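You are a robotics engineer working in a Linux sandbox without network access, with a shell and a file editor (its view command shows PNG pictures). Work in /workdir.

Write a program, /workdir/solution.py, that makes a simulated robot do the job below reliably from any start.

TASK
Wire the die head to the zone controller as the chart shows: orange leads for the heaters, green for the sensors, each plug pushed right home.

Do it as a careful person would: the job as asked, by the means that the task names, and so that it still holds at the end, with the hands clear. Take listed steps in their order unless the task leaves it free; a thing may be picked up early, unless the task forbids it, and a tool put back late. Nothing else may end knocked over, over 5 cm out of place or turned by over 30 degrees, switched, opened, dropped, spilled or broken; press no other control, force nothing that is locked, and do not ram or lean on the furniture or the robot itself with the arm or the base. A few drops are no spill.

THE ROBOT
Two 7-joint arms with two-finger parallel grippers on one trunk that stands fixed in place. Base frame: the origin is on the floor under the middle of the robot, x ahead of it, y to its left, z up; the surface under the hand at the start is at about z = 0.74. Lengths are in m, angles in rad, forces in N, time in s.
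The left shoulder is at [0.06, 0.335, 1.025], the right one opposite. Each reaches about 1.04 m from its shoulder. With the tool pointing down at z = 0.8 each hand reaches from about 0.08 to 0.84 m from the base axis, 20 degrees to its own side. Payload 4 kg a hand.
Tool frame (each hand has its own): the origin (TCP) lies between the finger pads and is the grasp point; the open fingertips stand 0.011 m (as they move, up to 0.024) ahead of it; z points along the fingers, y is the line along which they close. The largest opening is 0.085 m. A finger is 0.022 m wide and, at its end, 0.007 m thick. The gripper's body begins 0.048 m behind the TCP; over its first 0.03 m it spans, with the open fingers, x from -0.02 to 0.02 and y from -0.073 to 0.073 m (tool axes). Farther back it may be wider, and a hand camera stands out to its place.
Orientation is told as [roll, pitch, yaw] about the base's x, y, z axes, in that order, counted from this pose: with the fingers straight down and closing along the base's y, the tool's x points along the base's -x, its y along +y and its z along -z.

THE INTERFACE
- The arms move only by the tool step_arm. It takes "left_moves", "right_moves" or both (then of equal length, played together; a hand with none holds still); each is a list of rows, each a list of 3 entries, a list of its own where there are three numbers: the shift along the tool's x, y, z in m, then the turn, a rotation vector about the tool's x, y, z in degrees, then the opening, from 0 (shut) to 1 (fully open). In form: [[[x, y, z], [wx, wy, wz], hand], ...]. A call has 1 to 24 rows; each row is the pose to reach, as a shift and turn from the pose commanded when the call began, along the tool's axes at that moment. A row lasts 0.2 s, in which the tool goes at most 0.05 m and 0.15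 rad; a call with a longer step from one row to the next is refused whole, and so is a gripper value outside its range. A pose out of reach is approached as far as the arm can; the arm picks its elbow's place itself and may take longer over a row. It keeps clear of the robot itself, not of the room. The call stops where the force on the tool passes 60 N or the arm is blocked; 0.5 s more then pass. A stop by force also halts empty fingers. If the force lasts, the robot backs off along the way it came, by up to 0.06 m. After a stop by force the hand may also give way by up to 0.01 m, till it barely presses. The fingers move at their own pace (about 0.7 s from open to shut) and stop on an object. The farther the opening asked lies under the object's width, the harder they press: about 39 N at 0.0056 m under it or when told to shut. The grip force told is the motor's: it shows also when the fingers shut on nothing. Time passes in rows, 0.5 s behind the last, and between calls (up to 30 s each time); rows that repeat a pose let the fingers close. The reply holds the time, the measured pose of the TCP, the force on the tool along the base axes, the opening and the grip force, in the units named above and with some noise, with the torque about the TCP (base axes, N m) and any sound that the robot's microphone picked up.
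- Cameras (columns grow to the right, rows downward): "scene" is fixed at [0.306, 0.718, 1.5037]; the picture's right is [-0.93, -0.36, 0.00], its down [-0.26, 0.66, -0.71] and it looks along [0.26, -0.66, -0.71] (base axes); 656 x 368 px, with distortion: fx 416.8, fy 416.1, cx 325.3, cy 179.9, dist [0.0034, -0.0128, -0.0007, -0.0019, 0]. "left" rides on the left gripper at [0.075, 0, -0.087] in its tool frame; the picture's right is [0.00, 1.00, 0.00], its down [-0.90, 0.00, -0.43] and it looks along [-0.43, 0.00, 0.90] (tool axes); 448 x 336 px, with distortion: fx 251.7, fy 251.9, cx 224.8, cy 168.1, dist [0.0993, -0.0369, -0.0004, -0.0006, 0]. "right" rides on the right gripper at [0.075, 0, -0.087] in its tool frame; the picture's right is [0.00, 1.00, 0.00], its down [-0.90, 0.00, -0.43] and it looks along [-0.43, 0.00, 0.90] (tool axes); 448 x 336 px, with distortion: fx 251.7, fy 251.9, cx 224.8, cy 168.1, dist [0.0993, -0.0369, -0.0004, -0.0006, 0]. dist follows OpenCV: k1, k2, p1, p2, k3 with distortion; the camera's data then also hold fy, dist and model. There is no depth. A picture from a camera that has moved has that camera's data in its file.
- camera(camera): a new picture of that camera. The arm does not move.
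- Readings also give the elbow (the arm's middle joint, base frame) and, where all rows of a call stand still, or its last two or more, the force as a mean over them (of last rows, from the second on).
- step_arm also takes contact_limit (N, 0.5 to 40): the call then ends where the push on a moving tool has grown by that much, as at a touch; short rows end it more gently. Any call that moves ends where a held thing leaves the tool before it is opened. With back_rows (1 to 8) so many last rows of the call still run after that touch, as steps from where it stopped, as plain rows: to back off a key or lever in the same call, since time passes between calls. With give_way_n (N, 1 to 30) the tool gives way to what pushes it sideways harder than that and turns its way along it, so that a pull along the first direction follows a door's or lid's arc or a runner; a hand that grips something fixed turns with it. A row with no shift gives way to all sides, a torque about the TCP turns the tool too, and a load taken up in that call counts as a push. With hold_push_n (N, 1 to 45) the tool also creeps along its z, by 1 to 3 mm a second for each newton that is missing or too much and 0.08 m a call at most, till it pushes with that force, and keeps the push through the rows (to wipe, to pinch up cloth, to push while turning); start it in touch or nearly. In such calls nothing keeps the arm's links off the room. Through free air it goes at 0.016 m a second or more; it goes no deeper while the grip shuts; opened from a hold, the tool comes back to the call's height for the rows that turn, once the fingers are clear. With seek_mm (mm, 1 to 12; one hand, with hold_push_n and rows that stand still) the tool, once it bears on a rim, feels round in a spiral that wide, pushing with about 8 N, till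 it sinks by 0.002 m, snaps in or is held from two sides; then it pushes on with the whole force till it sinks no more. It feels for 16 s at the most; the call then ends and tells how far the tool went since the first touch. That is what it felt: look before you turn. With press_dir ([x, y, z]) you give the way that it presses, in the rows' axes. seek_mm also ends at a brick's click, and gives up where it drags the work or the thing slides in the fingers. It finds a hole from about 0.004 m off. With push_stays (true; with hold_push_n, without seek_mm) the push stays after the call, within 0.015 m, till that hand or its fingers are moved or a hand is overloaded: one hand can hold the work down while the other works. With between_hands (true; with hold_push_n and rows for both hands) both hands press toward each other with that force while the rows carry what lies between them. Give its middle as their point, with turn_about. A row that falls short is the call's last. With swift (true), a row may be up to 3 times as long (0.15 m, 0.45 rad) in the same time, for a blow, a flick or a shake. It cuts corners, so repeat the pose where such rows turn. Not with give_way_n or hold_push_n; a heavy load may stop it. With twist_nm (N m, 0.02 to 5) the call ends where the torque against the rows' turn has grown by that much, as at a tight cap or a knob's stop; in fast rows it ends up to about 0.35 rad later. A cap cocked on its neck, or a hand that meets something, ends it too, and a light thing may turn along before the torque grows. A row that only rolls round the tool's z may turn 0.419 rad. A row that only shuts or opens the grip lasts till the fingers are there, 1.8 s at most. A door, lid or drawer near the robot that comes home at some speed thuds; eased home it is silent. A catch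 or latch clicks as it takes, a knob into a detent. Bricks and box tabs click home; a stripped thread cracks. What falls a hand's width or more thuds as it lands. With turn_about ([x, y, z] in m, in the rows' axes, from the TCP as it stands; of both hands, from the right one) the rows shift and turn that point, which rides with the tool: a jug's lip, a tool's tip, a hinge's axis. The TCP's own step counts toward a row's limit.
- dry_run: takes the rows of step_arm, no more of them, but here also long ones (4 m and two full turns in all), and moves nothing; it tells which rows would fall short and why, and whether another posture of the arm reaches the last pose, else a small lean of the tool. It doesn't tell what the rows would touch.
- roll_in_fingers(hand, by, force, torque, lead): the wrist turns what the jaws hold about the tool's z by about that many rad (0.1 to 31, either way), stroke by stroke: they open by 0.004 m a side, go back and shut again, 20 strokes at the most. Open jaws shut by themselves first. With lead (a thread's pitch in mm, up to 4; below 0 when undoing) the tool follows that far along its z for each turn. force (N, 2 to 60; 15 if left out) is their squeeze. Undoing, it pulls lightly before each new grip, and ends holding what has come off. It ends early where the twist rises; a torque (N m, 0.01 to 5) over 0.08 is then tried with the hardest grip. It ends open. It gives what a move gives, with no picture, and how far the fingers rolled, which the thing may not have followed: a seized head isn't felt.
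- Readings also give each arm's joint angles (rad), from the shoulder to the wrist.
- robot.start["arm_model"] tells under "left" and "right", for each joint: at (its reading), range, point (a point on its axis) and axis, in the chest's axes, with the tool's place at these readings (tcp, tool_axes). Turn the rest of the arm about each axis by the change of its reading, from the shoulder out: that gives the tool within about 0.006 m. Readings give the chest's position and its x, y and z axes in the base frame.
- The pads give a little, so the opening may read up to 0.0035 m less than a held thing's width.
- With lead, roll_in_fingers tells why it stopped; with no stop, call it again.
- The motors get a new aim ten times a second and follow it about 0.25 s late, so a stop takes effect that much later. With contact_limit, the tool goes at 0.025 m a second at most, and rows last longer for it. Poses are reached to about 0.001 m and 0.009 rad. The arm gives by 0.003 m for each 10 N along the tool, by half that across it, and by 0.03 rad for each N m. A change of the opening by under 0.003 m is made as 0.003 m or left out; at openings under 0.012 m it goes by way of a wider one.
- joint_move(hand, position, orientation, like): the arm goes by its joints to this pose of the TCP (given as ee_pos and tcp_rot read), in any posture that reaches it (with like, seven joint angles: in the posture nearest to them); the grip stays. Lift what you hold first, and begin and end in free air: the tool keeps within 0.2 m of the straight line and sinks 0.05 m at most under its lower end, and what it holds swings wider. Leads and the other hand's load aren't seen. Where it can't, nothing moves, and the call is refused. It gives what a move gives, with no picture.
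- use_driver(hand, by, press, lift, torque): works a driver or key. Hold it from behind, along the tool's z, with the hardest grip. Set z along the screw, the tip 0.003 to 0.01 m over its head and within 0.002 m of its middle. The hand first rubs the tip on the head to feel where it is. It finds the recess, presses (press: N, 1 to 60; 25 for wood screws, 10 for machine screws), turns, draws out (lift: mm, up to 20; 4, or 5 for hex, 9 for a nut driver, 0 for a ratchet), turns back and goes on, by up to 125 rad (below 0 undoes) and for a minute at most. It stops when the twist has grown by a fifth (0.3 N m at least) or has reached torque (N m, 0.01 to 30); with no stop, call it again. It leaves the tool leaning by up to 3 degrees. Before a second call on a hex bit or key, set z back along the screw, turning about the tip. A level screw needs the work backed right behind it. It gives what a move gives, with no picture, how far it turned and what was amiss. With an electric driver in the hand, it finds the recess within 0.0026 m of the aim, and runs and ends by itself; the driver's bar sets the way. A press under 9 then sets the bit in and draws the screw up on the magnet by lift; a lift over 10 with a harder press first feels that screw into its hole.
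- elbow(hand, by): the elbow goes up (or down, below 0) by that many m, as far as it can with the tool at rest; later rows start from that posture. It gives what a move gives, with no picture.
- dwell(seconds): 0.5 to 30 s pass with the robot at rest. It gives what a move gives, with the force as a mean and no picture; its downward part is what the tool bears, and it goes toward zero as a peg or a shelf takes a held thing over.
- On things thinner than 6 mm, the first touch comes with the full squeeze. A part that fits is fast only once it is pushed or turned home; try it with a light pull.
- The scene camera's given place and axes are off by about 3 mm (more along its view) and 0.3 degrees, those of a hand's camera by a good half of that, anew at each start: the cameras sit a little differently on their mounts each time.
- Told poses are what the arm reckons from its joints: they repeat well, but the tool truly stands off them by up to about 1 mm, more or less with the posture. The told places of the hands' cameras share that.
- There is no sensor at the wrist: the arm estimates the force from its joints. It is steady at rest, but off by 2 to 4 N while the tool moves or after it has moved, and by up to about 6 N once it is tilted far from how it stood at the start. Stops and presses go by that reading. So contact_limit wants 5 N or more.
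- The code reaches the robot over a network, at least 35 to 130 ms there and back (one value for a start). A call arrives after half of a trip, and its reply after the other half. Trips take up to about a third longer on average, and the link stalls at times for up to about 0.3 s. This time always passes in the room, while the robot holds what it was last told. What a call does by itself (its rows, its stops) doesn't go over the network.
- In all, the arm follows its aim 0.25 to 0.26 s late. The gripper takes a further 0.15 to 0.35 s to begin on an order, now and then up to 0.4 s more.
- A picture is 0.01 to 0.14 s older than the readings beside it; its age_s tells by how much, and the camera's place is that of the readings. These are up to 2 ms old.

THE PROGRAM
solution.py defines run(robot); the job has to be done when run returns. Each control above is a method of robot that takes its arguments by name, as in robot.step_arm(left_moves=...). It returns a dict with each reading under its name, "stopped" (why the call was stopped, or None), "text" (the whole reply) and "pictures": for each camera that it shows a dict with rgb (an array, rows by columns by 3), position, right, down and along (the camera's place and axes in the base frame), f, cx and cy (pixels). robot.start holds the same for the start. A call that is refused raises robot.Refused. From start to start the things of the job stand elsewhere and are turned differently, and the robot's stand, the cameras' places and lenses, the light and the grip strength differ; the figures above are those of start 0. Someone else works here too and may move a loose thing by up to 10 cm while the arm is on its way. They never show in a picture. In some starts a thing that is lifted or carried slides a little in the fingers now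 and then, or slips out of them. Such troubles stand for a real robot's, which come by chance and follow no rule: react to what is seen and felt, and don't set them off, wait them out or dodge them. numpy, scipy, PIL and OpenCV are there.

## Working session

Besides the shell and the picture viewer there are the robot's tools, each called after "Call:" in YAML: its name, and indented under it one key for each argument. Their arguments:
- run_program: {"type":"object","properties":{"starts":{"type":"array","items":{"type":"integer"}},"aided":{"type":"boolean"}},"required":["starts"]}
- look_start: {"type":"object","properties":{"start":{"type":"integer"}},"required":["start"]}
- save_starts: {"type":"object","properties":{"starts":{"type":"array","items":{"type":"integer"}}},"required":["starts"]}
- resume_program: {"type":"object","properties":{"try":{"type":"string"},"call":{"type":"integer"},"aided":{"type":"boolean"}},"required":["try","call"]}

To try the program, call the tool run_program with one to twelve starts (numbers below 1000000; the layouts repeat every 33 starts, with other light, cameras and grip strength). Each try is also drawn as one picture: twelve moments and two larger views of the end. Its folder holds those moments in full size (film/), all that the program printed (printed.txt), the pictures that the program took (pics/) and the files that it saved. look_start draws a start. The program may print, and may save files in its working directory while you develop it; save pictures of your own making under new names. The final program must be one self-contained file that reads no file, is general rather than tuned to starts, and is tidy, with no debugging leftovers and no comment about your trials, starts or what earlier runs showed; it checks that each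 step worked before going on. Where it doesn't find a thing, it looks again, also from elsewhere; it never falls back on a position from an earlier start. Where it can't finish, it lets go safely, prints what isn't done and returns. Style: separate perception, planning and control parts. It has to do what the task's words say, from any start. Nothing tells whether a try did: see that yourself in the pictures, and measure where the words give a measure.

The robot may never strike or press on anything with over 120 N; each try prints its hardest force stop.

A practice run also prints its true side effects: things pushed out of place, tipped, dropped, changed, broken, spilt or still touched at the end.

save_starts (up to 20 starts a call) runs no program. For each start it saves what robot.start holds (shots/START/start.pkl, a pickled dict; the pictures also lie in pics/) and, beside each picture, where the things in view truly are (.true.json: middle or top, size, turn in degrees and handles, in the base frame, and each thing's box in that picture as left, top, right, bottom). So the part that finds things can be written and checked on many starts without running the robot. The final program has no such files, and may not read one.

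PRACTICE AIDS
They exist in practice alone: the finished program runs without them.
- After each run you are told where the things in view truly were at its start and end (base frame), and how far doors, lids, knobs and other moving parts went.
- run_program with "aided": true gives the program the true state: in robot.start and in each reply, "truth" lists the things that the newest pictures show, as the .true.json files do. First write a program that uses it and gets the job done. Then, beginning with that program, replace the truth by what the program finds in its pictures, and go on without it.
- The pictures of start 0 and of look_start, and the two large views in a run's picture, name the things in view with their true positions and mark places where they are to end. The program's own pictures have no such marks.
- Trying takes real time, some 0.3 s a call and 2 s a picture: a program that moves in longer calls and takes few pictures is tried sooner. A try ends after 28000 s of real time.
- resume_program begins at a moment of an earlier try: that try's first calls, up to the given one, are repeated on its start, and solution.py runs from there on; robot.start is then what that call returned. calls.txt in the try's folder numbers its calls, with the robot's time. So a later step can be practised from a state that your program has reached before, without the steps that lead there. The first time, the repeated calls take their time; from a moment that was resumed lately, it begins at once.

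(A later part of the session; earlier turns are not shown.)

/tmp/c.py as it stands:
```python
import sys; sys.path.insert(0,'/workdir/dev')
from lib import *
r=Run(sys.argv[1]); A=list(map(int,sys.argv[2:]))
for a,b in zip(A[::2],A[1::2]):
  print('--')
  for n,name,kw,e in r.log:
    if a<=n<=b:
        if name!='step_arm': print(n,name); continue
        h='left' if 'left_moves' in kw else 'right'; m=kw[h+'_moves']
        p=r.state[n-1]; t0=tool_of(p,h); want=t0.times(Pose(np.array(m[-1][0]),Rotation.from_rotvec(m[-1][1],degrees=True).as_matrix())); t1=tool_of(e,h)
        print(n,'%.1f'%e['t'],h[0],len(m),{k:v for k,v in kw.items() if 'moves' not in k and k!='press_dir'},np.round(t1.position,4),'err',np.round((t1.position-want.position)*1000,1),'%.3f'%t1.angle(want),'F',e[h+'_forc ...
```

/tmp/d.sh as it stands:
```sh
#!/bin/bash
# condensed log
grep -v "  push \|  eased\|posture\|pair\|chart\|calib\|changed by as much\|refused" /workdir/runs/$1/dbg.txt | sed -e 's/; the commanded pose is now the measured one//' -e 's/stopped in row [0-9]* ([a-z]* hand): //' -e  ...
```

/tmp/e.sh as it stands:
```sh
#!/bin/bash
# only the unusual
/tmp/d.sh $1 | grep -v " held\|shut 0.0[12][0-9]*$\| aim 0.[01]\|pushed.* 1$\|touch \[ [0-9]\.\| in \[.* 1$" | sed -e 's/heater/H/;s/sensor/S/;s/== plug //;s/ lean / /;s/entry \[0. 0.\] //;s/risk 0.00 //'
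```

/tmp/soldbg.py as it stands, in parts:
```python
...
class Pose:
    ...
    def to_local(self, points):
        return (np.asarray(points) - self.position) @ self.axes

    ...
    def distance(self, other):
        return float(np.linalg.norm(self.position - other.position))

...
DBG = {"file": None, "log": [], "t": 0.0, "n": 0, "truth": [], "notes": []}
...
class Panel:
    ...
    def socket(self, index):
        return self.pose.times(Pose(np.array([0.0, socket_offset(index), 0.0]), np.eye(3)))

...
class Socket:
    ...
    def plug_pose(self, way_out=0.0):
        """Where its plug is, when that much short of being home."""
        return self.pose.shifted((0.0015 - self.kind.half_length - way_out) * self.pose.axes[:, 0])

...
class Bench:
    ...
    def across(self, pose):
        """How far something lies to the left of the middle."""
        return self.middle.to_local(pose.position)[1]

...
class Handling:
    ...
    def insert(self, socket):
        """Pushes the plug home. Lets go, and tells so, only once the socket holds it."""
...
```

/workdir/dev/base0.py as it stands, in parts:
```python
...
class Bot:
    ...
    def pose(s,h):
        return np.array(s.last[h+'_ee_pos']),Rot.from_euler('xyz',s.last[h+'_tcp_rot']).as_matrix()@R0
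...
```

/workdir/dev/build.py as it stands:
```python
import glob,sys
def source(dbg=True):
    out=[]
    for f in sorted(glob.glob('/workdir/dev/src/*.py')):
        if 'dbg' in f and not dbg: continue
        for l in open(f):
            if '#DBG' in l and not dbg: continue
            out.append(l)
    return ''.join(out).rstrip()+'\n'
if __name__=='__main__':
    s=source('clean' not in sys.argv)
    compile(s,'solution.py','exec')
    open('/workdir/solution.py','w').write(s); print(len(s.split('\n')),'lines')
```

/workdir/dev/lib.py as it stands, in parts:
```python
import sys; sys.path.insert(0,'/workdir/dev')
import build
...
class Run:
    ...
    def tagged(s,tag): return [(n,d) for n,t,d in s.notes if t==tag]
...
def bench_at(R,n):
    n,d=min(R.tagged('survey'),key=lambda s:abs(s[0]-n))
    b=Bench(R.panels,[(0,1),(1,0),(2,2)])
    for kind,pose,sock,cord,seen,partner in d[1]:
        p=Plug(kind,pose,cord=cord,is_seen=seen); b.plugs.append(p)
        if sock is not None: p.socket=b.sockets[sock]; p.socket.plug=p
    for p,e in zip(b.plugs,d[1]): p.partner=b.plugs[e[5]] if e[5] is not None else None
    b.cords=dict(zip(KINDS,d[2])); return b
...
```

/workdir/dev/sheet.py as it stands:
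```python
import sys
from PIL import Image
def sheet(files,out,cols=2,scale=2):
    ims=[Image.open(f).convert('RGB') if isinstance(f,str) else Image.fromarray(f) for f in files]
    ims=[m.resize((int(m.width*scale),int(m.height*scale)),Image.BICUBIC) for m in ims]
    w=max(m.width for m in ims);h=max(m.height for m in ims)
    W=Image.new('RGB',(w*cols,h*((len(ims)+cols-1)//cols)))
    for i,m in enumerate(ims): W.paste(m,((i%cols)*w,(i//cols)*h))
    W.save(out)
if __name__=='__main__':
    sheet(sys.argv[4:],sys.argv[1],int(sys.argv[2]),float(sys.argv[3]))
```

View /workdir/v/a.png

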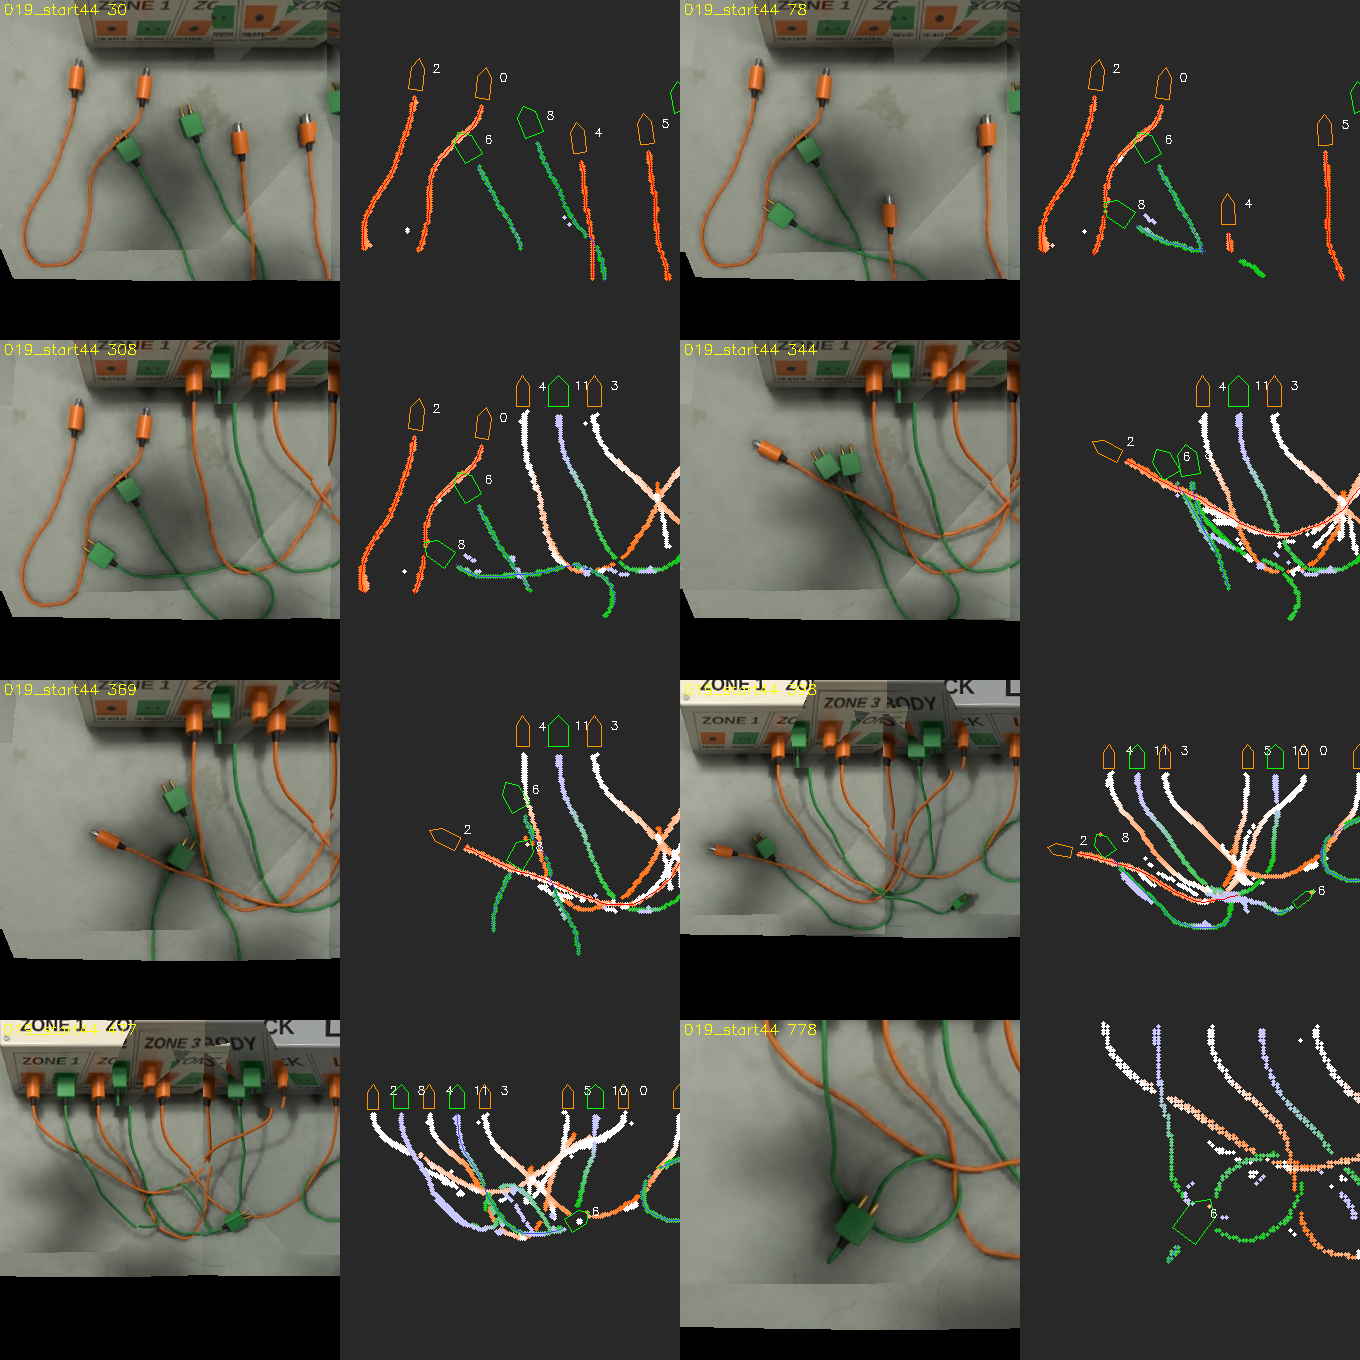

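```bash
cd /workdir; python3 /tmp/cm.py 019_start36 103:-0.14,0.17:0.2 127:-0.14,0.17:0.2 208:-0.14,0.17:0.2 266:-0.1,0.22:0.14 573:-0.1,0.2:0.16 663:-0.08,0.2:0.12; python3 /tmp/c.py 019_start36 209 218 267 276 | cut -c1-150;  python3 /tmp/c.py 019_start44 759 768 780 789| cut -c1-150; grep -A4 "#76[0-9]\]" runs/019_start44/dbg.txt | head
```

```text
019_start36 103 0h+0.12>[-0.08  0.27]l12(0.0/1.3) 0h+0.12>[-0.12  0.24]r12(0.0/1.4) 0h+0.12>[-0.12  0.24]r22(0.0/1.5)
019_start36 127 10s-0.02>3l12(0.0/0.5) 10s-0.02>3r12(0.0/0.5) 9s-0.11>7r12e20,0(0.1/0.7)
019_start36 208 0h+0.28>CORD[-0.21  0.23]l3e-30,25(0.3/3.0) 0h+0.28>CORD[-0.21  0.23]r22e0,25(0.2/3.1) 0h+0.28>CORD[-0.21  0.23]r3e-30,25(0.3/3.2)
019_start36 266 0h+0.27>CORD[-0.27  0.1 ]l3e0,25(0.2/-2.0) 0h+0.27>CORD[-0.27  0.1 ]r3e0,25(0.2/-1.9) 0h+0.27>CORD[-0.28  0.12]r22e0,25(0.2/-1.3)
019_start36 573 0h+0.28>CORD[-0.11  0.04]l3Re-30,45(0.4/-0.1) 0h+0.28>CORD[-0.11  0.04]r3Re-30,45(0.4/-0.1) 0h+0.28>CORD[-0.24  0.04]l3e-30,45(0.4/0.7)
019_start36 663 
--
209 dry_run
210 300.5 l 15 {} [0.5667 0.1797 0.872 ] err [ 0.8  0.1 -0.2] 0.004 F [-0.2, -1.5, -0.4] w 0.0185   
211 301.9 l 4 {} [0.5383 0.1556 0.8096] err [ 0.3 -0.7  0.3] 0.005 F [0.6, -1.5, 0.5] w 0.0185   
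212 303.7 l 6 {'contact_limit': 9.0} [0.5382 0.1576 0.7895] err [0.1 0.3 0.2] 0.005 F [-0.7, -0.7, 0.6] w 0.0185   
213 306.1 l 9 {'contact_limit': 9.0} [0.5664 0.1836 0.7894] err [-0.1 -0.5  0.1] 0.003 F [-0.7, -1.8, 0.9] w 0.0185   
214 307.3 l 3 {'contact_limit': 9.0} [0.5662 0.185  0.782 ] err [-0.3  0.9 -0.3] 0.003 F [-0.1, -0.5, 1.6] w 0.0185   
215 308.8 l 1 {} [0.5662 0.185  0.7821] err [0.  0.  0.1] 0.000 F [0.0, -0.5, 1.4] w 0.0   
216 309.9 l 1 {} [0.5661 0.185  0.7821] err [-0.1  0.   0. ] 0.000 F [-0.2, -0.5, 1.4] w 0.0179   
217 311.2 l 3 {} [0.5658 0.1829 0.8125] err [-0.1 -0.6  0.4] 0.000 F [0.9, -0.7, 1.6] w 0.0179   
218 317.5 l 8 {'contact_limit': 6.0} [0.5169 0.1835 0.9354] err [ 1.1  0.5 -0.4] 0.000 F [-0.6, -0.4, -1.1] w 0.0179   
--
267 dry_run
268 382.5 l 15 {} [0.5726 0.1367 0.8819] err [ 0.4  0.4 -0.2] 0.006 F [0.2, -0.1, -0.4] w 0.0185   
269 383.9 l 4 {} [0.5483 0.143  0.8198] err [ 0.4 -0.1  0.6] 0.006 F [-0.8, -1.3, 0.9] w 0.0185   
270 385.7 l 6 {'contact_limit': 9.0} [0.548  0.1442 0.7982] err [-0.1  0.1 -1. ] 0.008 F [-0.2, -0.2, 3.1] w 0.0185   
271 387.7 l 7 {'contact_limit': 9.0} [0.5728 0.1403 0.7997] err [-0.  -0.4  0.5] 0.003 F [-1.9, -2.1, 1.2] w 0.0185   
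272 388.9 l 3 {'contact_limit': 9.0} [0.5731 0.1412 0.7922] err [ 0.3  0.5 -0. ] 0.003 F [-0.7, -0.5, 1.3] w 0.0185   
273 390.1 l 1 {} [0.5732 0.1413 0.7922] err [0.1 0.1 0. ] 0.000 F [-0.5, -0.4, 1.2] w 0.0   
274 391.3 l 1 {} [0.573  0.1411 0.7921] err [-0.2 -0.2 -0.1] 0.000 F [-0.8, -0.5, 1.1] w 0.0179   
275 392.5 l 3 {} [0.5733 0.1398 0.8224] err [0.4 0.2 0.3] 0.001 F [0.9, -0.4, 1.7] w 0.0179   
276 398.7 l 7 {'contact_limit': 6.0} [0.5434 0.1398 0.9355] err [ 0.1 -0.1 -0.3] 0.001 F [0.0, -0.9, 1.5] w 0.0179   
--
759 1174.6 r 19 {} [0.4025 0.2331 0.842 ] err [ 0.3 -1.2 -0.7] 0.003 F [0.6, -1.1, -0.2] w 0.0389   
760 camera
761 1176.2 r 4 {} [0.4341 0.2127 0.7896] err [0.7 0.4 0.6] 0.002 F [-0.1, -2.3, 0.3] w 0.0389   
762 1178.0 r 6 {'contact_limit': 9.0} [0.4428 0.2058 0.7717] err [ 0.5 -0.3 -0.5] 0.006 F [-0.5, -1.2, 0.6] w 0.0389   
763 1179.0 r 2 {'contact_limit': 9.0} [0.4419 0.2066 0.7674] err [-0.4  0.5  0.2] 0.003 F [0.4, -3.1, -0.4] w 0.0389   
764 1180.2 r 1 {} [0.442  0.2065 0.7675] err [ 0.1 -0.1  0.1] 0.000 F [0.5, -3.0, -0.3] w 0.0272   
765 1180.9 r 1 {} [0.442  0.2065 0.7674] err [ 0.   0.  -0.1] 0.000 F [0.5, -3.0, -0.3] w 0.0272   
766 1182.1 r 1 {} [0.442  0.2065 0.7674] err [0. 0. 0.] 0.000 F [0.5, -3.1, -0.3] w 0.0389   
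767 1183.3 r 3 {} [0.4292 0.2159 0.7928] err [ 0.5 -0.1  0.2] 0.004 F [-0.2, -3.1, -1.8] w 0.0389   
768 1190.8 r 9 {'contact_limit': 6.0} [0.4188 0.2156 0.9344] err [-0.4 -0.3 -0.5] 0.000 F [0.6, -1.3, -1.2] w 0.0389   
--
780 1210.7 r 19 {} [0.4051 0.2358 0.8444] err [2.4 0.5 1.7] 0.007 F [0.5, -1.5, -0.4] w 0.0392   
781 camera
782 1212.3 r 4 {} [0.4333 0.2137 0.7888] err [-0.2  0.8 -0.2] 0.005 F [-1.6, -0.9, 0.5] w 0.0392   
783 1214.1 r 6 {'contact_limit': 9.0} [0.4422 0.2067 0.7724] err [-0.1  0.2  0.2] 0.005 F [0.8, -1.7, -0.4] w 0.0392   
784 1215.3 r 3 {'contact_limit': 9.0} [0.4424 0.206  0.767 ] err [ 0.1 -0.5 -0.2] 0.003 F [1.4, -2.3, 0.3] w 0.0392   
785 1216.5 r 1 {} [0.4424 0.2061 0.767 ] err [0.  0.1 0. ] 0.000 F [1.4, -2.2, 0.3] w 0.0272   
786 1217.2 r 1 {} [0.4424 0.2061 0.767 ] err [0. 0. 0.] 0.000 F [1.4, -2.3, 0.4] w 0.0272   
787 1218.4 r 1 {} [0.4424 0.2061 0.7669] err [ 0.   0.  -0.1] 0.000 F [1.3, -2.3, 0.4] w 0.0389   
788 1219.6 r 3 {} [0.43   0.2155 0.7925] err [ 0.7 -0.2  0.4] 0.000 F [0.4, -1.8, -1.1] w 0.0389   
789 1227.1 r 9 {'contact_limit': 6.0} [0.4191 0.2156 0.9352] err [-0.9  0.1  0.3] 0.001 F [-0.7, -1.8, -1.0] w 0.0389   
[1175 #760] aim 0.52 1.6 4 truth-est [-1.1 -0.1  7.1] yaw -2 tilt 92
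[1179 #763] down [-0.4  0.5  0.2]
[1181 #765] shut 0.0272
[1191 #768] FAILED
[1199 #778] == plug 6 sensor [-0.209  0.197] -36 -> 9 right lean 33 entry [0. 0.]  risk 0.37 cost 0.65
[1211 #781] aim 0.51 1.7 4 truth-est [-1.  -0.1  7.1] yaw -2 tilt 92
[1215 #784] down [ 0.1 -0.5 -0.2]
[1217 #786] shut 0.0272
```

View /workdir/v/a.png

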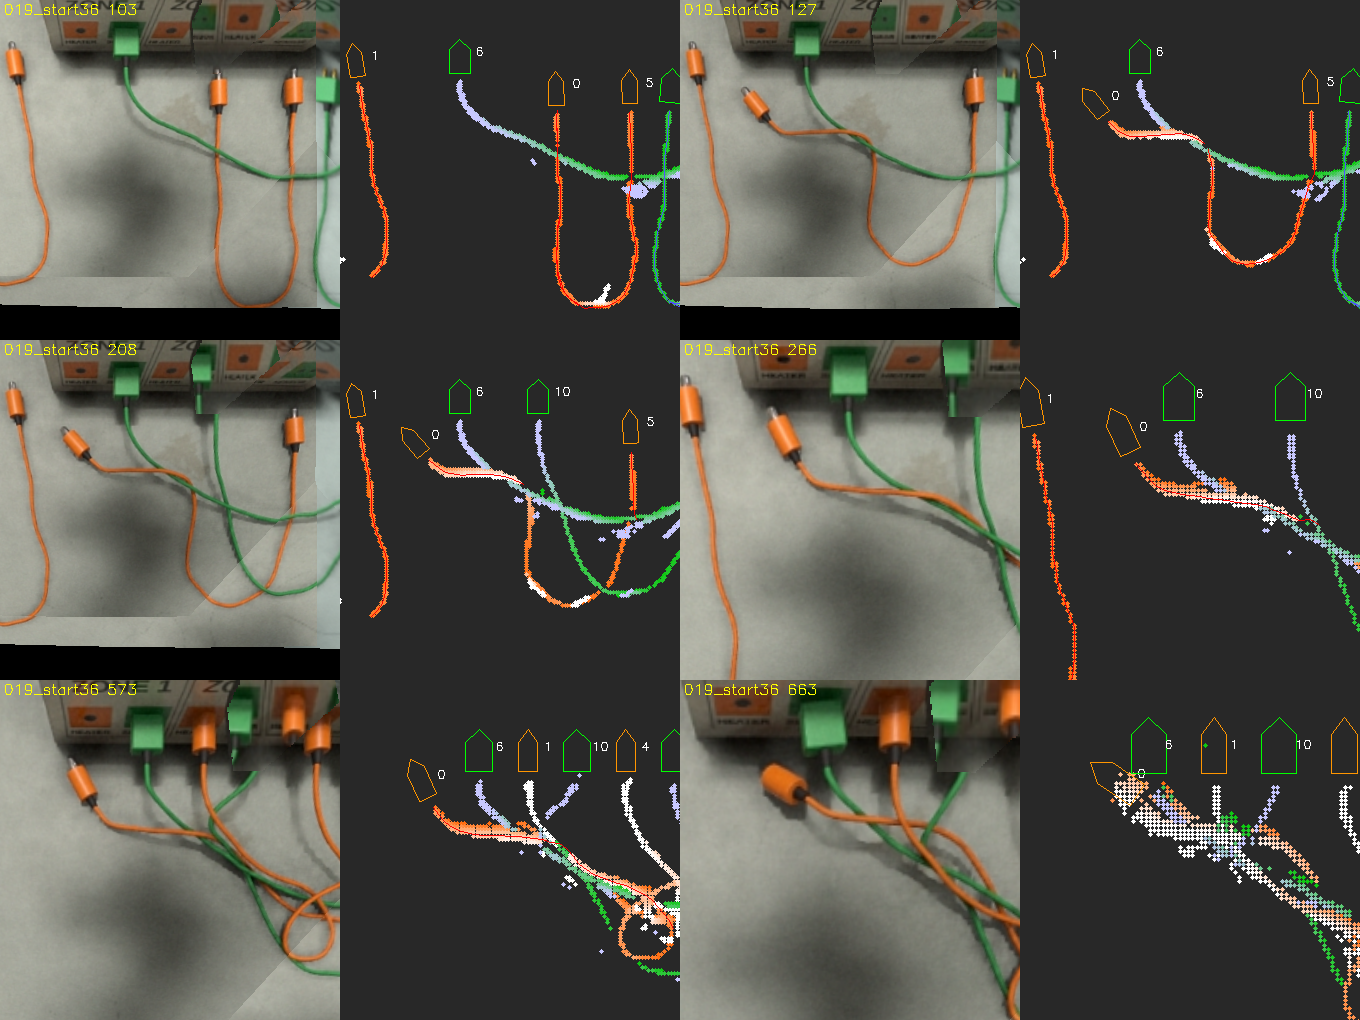

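```bash
cd /workdir; cat > /tmp/sweep.py <<'EOF'
import sys; sys.path.insert(0,'/workdir/dev')
from lib import *
import glob,re
DBG['file']='off'
rows=[]
for run in sorted(glob.glob('/workdir/runs/01[1259]_start*')):
    name=run.split('/')[-1]
    try: R=Run(name)
    except Exception as e: continue
    S=R.tagged('survey')
    for n,(i,hand,tool,entry,end) in R.tagged('move'):
        k=max(j for j,s in enumerate(S) if s[0]<=n)
        if k+1>=len(S): continue
        a=bench_at(R,S[k][0]); b=bench_at(R,S[k+1][0]); p=a.plugs[i]
        if not b.plugs[i].socket or not p.partner or len(a.plugs)!=len(b.plugs): continue
        goal=b.plugs[i].socket.plug_pose()
        for j,o in enumerate(a.plugs):
            if o.socket or o in(p,p.partner): continue
            d=o.pose.distance(b.plugs[j].pose)
            near=np.linalg.norm((p.cord-o.pose.position)[:,:2],axis=1).min()
            between=(a.across(o.pose)-a.across(p.pose))*(a.across(goal)-a.across(p.pose))>0
            x=a.middle.to_local(o.pose.position)[0]; px=a.middle.to_local(p.pose.position)[0]
            rows.append((d,near,between,abs(a.across(goal)-a.across(p.pose)),x,px,p.partner.socket is not None,abs(a.across(o.pose)-a.across(p.pose))))
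            if d>0.03: print(name,n,'%s%d>%d'%(p.kind.name[0],i,b.sockets.index(b.plugs[i].socket)),'%s%d'%(o.kind.name[0],j),'moved %.2f near %.3f between %d travel %.2f x %.2f px %.2f second %d dy %.2f'%rows[-1])
r=np.array(rows,float)
for lo,hi in((0,.02),(.02,.035),(.035,.05),(.05,.08),(.08,.12),(.12,.2),(.2,1)):
    for bt in(1,0):
        m=(r[:,1]>=lo)&(r[:,1]<hi)&(r[:,2]==bt); f=m&(r[:,3]>0.15); print(lo,hi,bt,m.sum(),(r[m,0]>.03).sum(),'far',f.sum(),(r[f,0]>.03).sum(),end=' | ')
    print()
EOF
python3 /tmp/sweep.py
```

```text
011_start6 239 h1>0 s8 moved 0.04 near 0.060 between 1 travel 0.19 x -0.14 px -0.04 second 0 dy 0.03
011_start7 223 h4>0 h2 moved 0.10 near 0.291 between 1 travel 0.55 x -0.19 px -0.12 second 1 dy 0.33
011_start7 223 h4>0 s9 moved 0.07 near 0.326 between 1 travel 0.55 x -0.19 px -0.12 second 1 dy 0.37
011_start7 393 h2>4 s9 moved 0.04 near 0.143 between 1 travel 0.04 x -0.18 px -0.05 second 1 dy 0.11
012_start19 32 s11>3 h4 moved 0.09 near 0.121 between 0 travel 0.06 x -0.05 px -0.14 second 0 dy 0.01
012_start7 257 h4>2 s9 moved 0.03 near 0.096 between 1 travel 0.47 x -0.20 px -0.12 second 1 dy 0.24
012_start7 399 h2>4 s9 moved 0.10 near 0.081 between 1 travel 0.15 x -0.17 px -0.26 second 1 dy 0.01
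012_start9 65 h0>0 s10 moved 0.04 near 0.047 between 0 travel 0.07 x -0.17 px -0.10 second 1 dy 0.23
015_start10 131 h0>4 s7 moved 0.18 near 0.052 between 0 travel 0.31 x -0.21 px -0.06 second 0 dy 0.09
015_start11 276 h0>8 s6 moved 0.06 near 0.020 between 0 travel 0.37 x -0.13 px -0.05 second 0 dy 0.02
015_start17 393 h2>4 s7 moved 0.07 near 0.095 between 0 travel 0.30 x -0.12 px -0.05 second 0 dy 0.10
015_start40 66 h5>10 s11 moved 0.05 near 0.135 between 0 travel 0.26 x -0.11 px -0.11 second 1 dy 0.13
019_start44 309 h0>8 s6 moved 0.04 near 0.019 between 0 travel 0.37 x -0.13 px -0.05 second 0 dy 0.02
019_start44 309 h0>8 s8 moved 0.15 near 0.020 between 0 travel 0.37 x -0.22 px -0.05 second 0 dy 0.05
019_start44 399 h2>0 s6 moved 0.08 near 0.107 between 0 travel 0.02 x -0.24 px -0.16 second 1 dy 0.39
019_start47 261 h3>4 s6 moved 0.09 near 0.115 between 0 travel 0.24 x -0.18 px -0.16 second 0 dy 0.11
019_start49 341 s11>7 s10 moved 0.07 near 0.099 between 0 travel 0.10 x -0.21 px -0.24 second 1 dy 0.17
019_start73 93 h1>10 s11 moved 0.05 near 0.135 between 0 travel 0.26 x -0.11 px -0.11 second 1 dy 0.13
0 0.02 1 8 0 far 2 0 | 0 0.02 0 13 2 far 7 2 | 
0.02 0.035 1 13 0 far 2 0 | 0.02 0.035 0 15 1 far 6 1 | 
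0.035 0.05 1 15 0 far 3 0 | 0.035 0.05 0 9 1 far 2 0 | 
0.05 0.08 1 72 1 far 36 1 | 0.05 0.08 0 34 1 far 8 1 | 
0.08 0.12 1 68 2 far 28 1 | 0.08 0.12 0 56 4 far 23 2 | 
0.12 0.2 1 184 1 far 83 0 | 0.12 0.2 0 199 3 far 74 2 | 
0.2 1 1 1039 2 far 573 2 | 0.2 1 0 504 0 far 232 0 | 
```

```bash
cd /workdir; for r in 42 73; do echo "=== $r"; /tmp/e.sh 019_start$r | cut -c1-150 | grep -v "touch\|SEEK"; done; for r in 49 50 72 37 46 47 85 45; do echo "=== $r"; /tmp/e.sh 019_start$r | grep -A3 -e "-> \[" -e THUMB -e CLING | grep -v -e "-> [0-9]" -e shut -e "^--" -e touch -e SEEK | cut -c1-120; done
```

```text
=== 42
#30 0 H [-0.1 0.118] 2 -> [-0.083 0.06 ] left 12 cost 1.77
#54 11 S [-0.072 0.161] 6 -> [-0.192 0.15 ] right 22 cost 1.95
#78 9 S [-0.168 -0.023] 3 -> [-0.258 -0.03 ] left 12 cost 1.28
#102 11 S [-0.181 0.15 ] 0 -> [-0.083 0.12 ] right 12 cost 1.53
#126 0 H [-0.073 0.059] -3 -> 6 right 12 cost 0.52
#147 pushed [ 4.4 -0.1 1.4] [-22. -4. 3.] 0
#152 WIGGLE 21.0 [0.2 0.1 0.1] [-19. -4. 2.]
#154 pushed [ 0.6 0. -0.2] [-21. -3. 2.] 0
#157 in [ 3.5 -0.8 0.4] 0
#161 THUMB H socket 1 of the die head 5.0 [-0. 0.3 -0.4] 0.0105
#166 WIGGLE 21.0 [ 2.5 0.2 -2.6] [-21. -3. 3.]
#168 WIGGLE 27.0 [ 2.7 0.3 -4.1] [-26. -4. 1.]
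#172 pushed [ 3.3 -0.9 -5. ] [-32. -4. 1.] 0
#187 4 H [-0.1 0.208] 18 -> 2 left 12 cost -4.51
#225 2 H [-0.093 -0.169] -15 -> 4 left 12 cost 0.61
#262 1 H [-0.117 -0.247] -58 -> 10 right 12 cost -4.44
#298 6 S [-0.043 -0.33 ] -18 -> 11 right 12 cost 0.51
#334 8 S [-0.072 -0.411] -19 -> 5 right 12 cost -4.42
#373 9 S [-0.251 -0.031] 1 -> 9 right 12 cost 0.61
#396 pushed [ 1.9 -0.3 -0.1] [-21. -2. 3.] 0
#401 WIGGLE 21.0 [0.1 0.3 0.2] [-20. -2. 4.]
#403 pushed [0.5 0.2 0.1] [-22. -2. 3.] 0
#406 in [ 7.3 -0.9 -1.3] 0
#410 THUMB S socket 2 of the die head 7.3 [-0.4 -0.8 -0.1] 0.0107
#416 WIGGLE 21.0 [ 6.7 0.1 -0.4] [-20. -2. 4.]
#437 7 S [-0.171 0.067] 27 -> [-0.224 -0.03 ] left 0 PIN risk 0.30 cost -3.31
#464 moved 7 [-0.25 -0.03] [-0.26 -0.01] -23 0.12 
#464 7 S [-0.261 -0.015] -23 -> 1 left 12 entry [-30. -25.] risk 1.88 cost -0.62
#474 CORRECT 2.5
#487 pushed [-0.3 0.7 -1.3] [-20. 1. 4.] 0
#493 WIGGLE 21.0 [ 1. 0.1 -0.3] [-20. -0. 3.]
#511 11 S [-0.067 0.114] 11 -> 7 right 33 risk 1.00 cost 2.69
#524 TUG [0.6 2.4 0.4]
#525 TUG [ 0.8 2.8 -0.4]
#526 TUG [0.8 3.5 0.1]
#531 FAILED
#541 10 S [-0.081 0.247] 34 -> 3 right 33 entry [-30. 0.] risk 0.15 cost 3.66
#584 11 S [-0.066 0.115] 14 -> [-0.236 0.047] left 3 entry [-30. -25.] CORD risk 0.30 cost 0.01
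#592 shut 0.0032
#609 moved 11 [-0.14 0.11] [-0.12 0.079 ] 29 0.06 
#609 11 S [-0.13 0.079] 29 -> 7 right 12 risk 1.00 cost -2.26
#633 pushed [ 2. 0. -0.2] [-20. -1. 1.] 0
#640 WIGGLE 21.0 [0.3 0. 0.2] [-20. -3. 2.]
#644 pushed [ 0.8 -0.1 0.1] [-22. -2. 2.] 0
#647 in [ 5.8 -0.7 -1. ] 0
#651 THUMB S socket 1 of the die head 5.8 [-0.8 0.1 0.4] 0.0107
#656 WIGGLE 21.0 [ 6. 1.5 -1.4] [-20. -2. 4.]
#675 3 H [0.02 0.357] -11 -> 0 left 33 entry [ 0. 25.] risk 0.23 cost 1.43
#716 5 H [0.038 0.441] -3 -> 8 left 22 cost -4.30
#739 pushed [ 2.9 -0.1 -0.1] [-20. 2. 2.] 0
#747 WIGGLE 21.0 [ 0.8 0.2 -0.2] [-19. 4. 2.]
#768 inspect [[0.1, 0.6, 0.7, -0.3, 1.3, -0.1], [-0.2, -0.8, 0.0, 0.2, 0.3, -0.0]]
#768 inspect [[7.4, -0.1, 0.2, -0.0, 0.1, -0.5], [-0.2, 0.2, 0.1, 0.5, 0.4, 0.1]]
#772 THUMB H socket 1 of the die head 7.3 [ 0.1 -0.1 -0.5] 0.0105
#778 WIGGLE 21.0 [ 4.8 0.6 -0.9] [-20. -3. 2.]
#803 inspect [[0.1, 0.4, 0.7, -0.3, 0.9, -0.2], [-0.3, -0.7, -0.0, 0.2, 0.3, -0.2]]
#803 inspect [[0.0, 0.0, 0.2, -0.0, 0.2, -0.4], [0.3, 0.0, -0.1, 0.3, 0.2, 0.1]]
=== 73
#30 5 H [-0.132 -0.191] 10 -> [-0.223 -0.24 ] left 12 cost 1.51
#54 2 H [-0.129 0.117] -7 -> 4 right 12 cost 0.65
#92 1 H [-0.112 0.028] 3 -> 10 right 12 cost -4.53
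#128 moved 11 [-0.10 0.15] [-0.10 0.10] 68 0.06 
#128 10 S [-0.113 -0.037] 7 -> [-0.083 -0. ] left 12 cost 1.22
#152 5 H [-0.218 -0.237] -4 -> 6 left 12 cost 1.48
#188 3 H [-0.116 -0.278] -31 -> 2 left 12 cost -4.42
#225 11 S [-0.103 0.107] 66 -> [-0.113 0.001] left 3 entry [ 0. -45.] CORD risk 0.32 cost 3.85
#232 shut 0.0
#235 FAILED
#245 moved 11 [-0.10 0.10] [-0.08 0.10] 38 0.06 
#245 10 S [-0.074 -0. ] 9 -> [-0.146 -0.078] left 22 entry [ 0. -45.] CORD risk 0.32 cost 2.94
#253 shut 0.0028
#270 10 S [-0.12 -0.031] 44 -> 1 left 12 cost 0.53
#306 8 S [-0.101 -0.124] 8 -> 9 right 12 entry [20. 0.] risk 0.10 cost -4.34
#347 7 S [-0.059 -0.334] 0 -> 11 right 12 cost 0.49
#384 9 S [-0.06 -0.42] 0 -> 5 right 12 cost -4.42
#422 6 S [-0.103 0.244] 30 -> 3 left 12 cost 1.78
#461 11 S [-0.071 0.101] 37 -> [-0.198 -0.023] left 3 CORD risk 1.00 cost 1.68
#467 shut 0.0004
#470 FAILED
#480 11 S [-0.07 0.101] 38 -> [-0.112 -0.076] right 3 entry [-60. -45.] CORD risk 0.72 cost 0.79
#487 shut 0.0
#490 FAILED
#500 11 S [-0.07 0.101] 39 -> [-0.228 0.132] right 3 CORD cost -1.15
#507 shut 0.0024
#523 moved 11 [-0.16 -0.03] [-0.07 0.05] 1 0.04 
#523 11 S [-0.074 0.059] 1 -> 7 left 12 risk 1.00 cost -1.92
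#547 pushed [ 5.8 0.3 -0.3] [-20. 3. 1.] 0
#562 0 H [0.007 0.382] 20 -> [-0.119 0.333] left 3 CORD cost 1.96
#569 shut 0.0032
#585 0 H [-0.058 0.358] 22 -> 0 left 12 cost 0.49
#622 4 H [-0.023 0.463] 20 -> 8 left 12 cost -4.45
#664 inspect [[-0.1, 0.1, 0.0, -0.1, 0.7, -0.1], [-0.4, -0.2, -0.3, -0.3, 0.3, -0.2]]
#664 inspect [[0.6, 0.2, 0.7, -0.0, 0.3, -0.3], [0.0, 0.1, -0.7, 0.0, 0.0, 0.1]]
=== 49
#31 10 S [-0.055 0.16 ] -6 -> [-0.227 0.18 ] right 22 cost 1.54
#55 11 S [-0.163 -0.002] -5 -> [-0.314 0.01 ] right 3 CORD cost 3.35
#78 moved 4 [-0.07 0.103 ] [-0.098 0.10] 12 0.04 
#78 moved 5 [-0.06 0.01] [-0.09 0.00] 7 0.04 
#381 10 S [-0.205 0.103] -21 -> [-0.314 0.179] right 3 CORD cost 1.92
#405 moved 10 [-0.26 0.13] [-0.26 0.12] -34 0.05 
=== 50
#30 0 H [-0.057 0.123] -8 -> [-0.258 0.15 ] right 12 cost 2.01
#90 moved 3 [-0.07 0.04] [-0.08 0.05] -22 0.02 
#126 1 H [-0.054 -0.207] 8 -> [-0.153 -0.15 ] right 12 cost 1.72
=== 72
#30 4 H [-0.05 0.11] -9 -> [-0.258 0.15 ] right 12 cost 1.44
#139 THUMB S socket 2 of the controller 5.0 [-0. 0.3 -0.6] 0.0108
#144 WIGGLE 21.0 [ 2.9 -0.7 -0.5] [-20. 1. 2.]
#165 moved 5 [-0.06 0.02] [-0.064 0.037] -4 0.08 
#405 1 H [0.031 0.347] -12 -> [-0.102 0.353] left 3 CORD cost 2.32
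#430 dry right hand would fall short: row 1, 2, 3, 4, 5, 6, 7 (row 1: the arm would meet the other arm; short by 0.036 m
#506 7 S [ 0.057 -0.351] 0 -> [-0.103 -0.353] right 3 CORD cost 2.43
#618 THUMB S socket 1 of the controller 1.2 [-0.5 0. -0.3] 0.0112
#626 pushed [ 4. 1.2 -1. ] [-20. -2. 0.] 0
#632 inspect [[0.7, 0.5, 0.9, 0.4, 0.8, 0.5], [0.2, -0.2, 0.0, -0.1, 0.1, 0.1]]
#647 inspect [[0.3, 1.4, 0.4, 0.6, 0.2, 0.1], [1.3, 1.9, 1.5, 1.8, 2.2, 2.0]]
=== 37
#30 5 H [-0.17 -0.089] -1 -> [-0.27 -0.154] left 3 CORD cost 2.52
#53 moved 5 [-0.25 -0.067 ] [-0.22 -0.08] 58 0.03 
#53 2 H [-0.091 0.12 ] -2 -> [-0.258 0.12 ] right 12 cost 2.72
#114 moved 5 [-0.22 -0.08] [-0.21 -0.07] 43 0.04 
#455 8 S [ 0.079 -0.363] -35 -> [-0.198 -0.358] right 3 CORD cost 2.92
#478 moved 8 [-0.05 -0.27] [-0.04 -0.326 ] -4 0.03 
=== 46
#30 8 S [-0.087 0.169] 18 -> [-0.258 0.15 ] right 12 cost 1.44
#55 9 S [-0.057 -0.021] -33 -> [-0.258 -0.09 ] left 12 cost 1.79
#79 moved 9 [-0.25 -0.09] [-0.22 -0.15] -68 0.04 
#305 6 S [-0.117 0.25 ] 9 -> [-0.049 0.24 ] left 0 PIN risk 0.30 cost 1.56
#332 moved 8 [-0.25 0.15] [-0.24 0.14] -27 0.03 
#368 moved 8 [-0.24 0.14] [-0.24 0.13] -64 0.03 
#405 7 S [ 0.033 -0.347] 7 -> [-0.101 -0.368] right 3 CORD cost 1.86
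#504 THUMB S socket 3 of the controller 6.5 [-0.2 -0.6 -1.1] 0.0108
#510 WIGGLE 21.0 [ 3.6 1.4 -1.8] [-20. -3. 1.]
#529 3 H [0.065 0.347] 19 -> [-0.169 0.266] left 3 CORD cost 2.25
#552 moved 5 [0.037 0.42] [0.01 0.42] 19 0.03 
=== 47
#30 2 H [-0.124 0.124] -3 -> [-0.188 0.15 ] right 12 cost 2.11
#135 4 H [-0.095 0.043] -5 -> [-0.083 -0.03 ] left 12 cost 1.21
#160 7 S [-0.139 -0.208] -18 -> [-0.224 -0.15 ] right 0 PIN risk 0.30 cost 2.19
#187 moved 3 [-0.05 -0.17] [-0.16 -0.14] -3 0.03 
#187 moved 6 [-0.16 -0.28] [-0.18 -0.25] -5 0.03 
#296 6 S [-0.177 -0.164] 30 -> [-0.281 -0.248] right 3 CORD cost 2.85
#319 moved 5 [-0.05 -0.25] [-0.08 -0.25] -56 0.06 
#501 0 H [-0.008 0.348] 16 -> [-0.118 0.338] left 3 CORD cost 1.91
=== 85
#30 10 S [-0.076 0.176] 5 -> [-0.083 0.12 ] left 12 cost 1.21
#54 9 S [-0.154 -0.012] -8 -> [-0.286 -0.128] left 3 CORD cost 3.51
#78 moved 2 [-0.04 0.06] [-0.07 0.05] 35 0.03 
#78 moved 4 [-0.04 -0.019 ] [-0.11 -0.06] 30 0.02 
#274 6 S [-0.078 0.265] 37 -> [-0.196 0.207] left 3 entry [ 0. 25.] CORD risk 0.23 cost -2.59
#299 moved 6 [-0.131 0.21] [-0.13 0.23] 33 0.04 
=== 45
#30 8 S [-0.042 0.166] 6 -> [-0.223 0.18 ] right 12 cost 1.31
#54 11 S [-0.089 -0.034] 2 -> [-0.258 -0.09 ] left 12 cost 1.99
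#487 6 S [-0.033 -0.364] -64 -> [-0.049 -0.36 ] right 0 PIN risk 0.30 cost -3.33
#514 moved 6 [-0.075 -0.36 ] [-0.08 -0.33] -61 0.03 
#554 inspect [[-0.6, -0.0, -0.0, 0.3, 0.0, 0.2], [-0.2, 0.0, -0.1, -0.4, 0.1, -0.5]]
```

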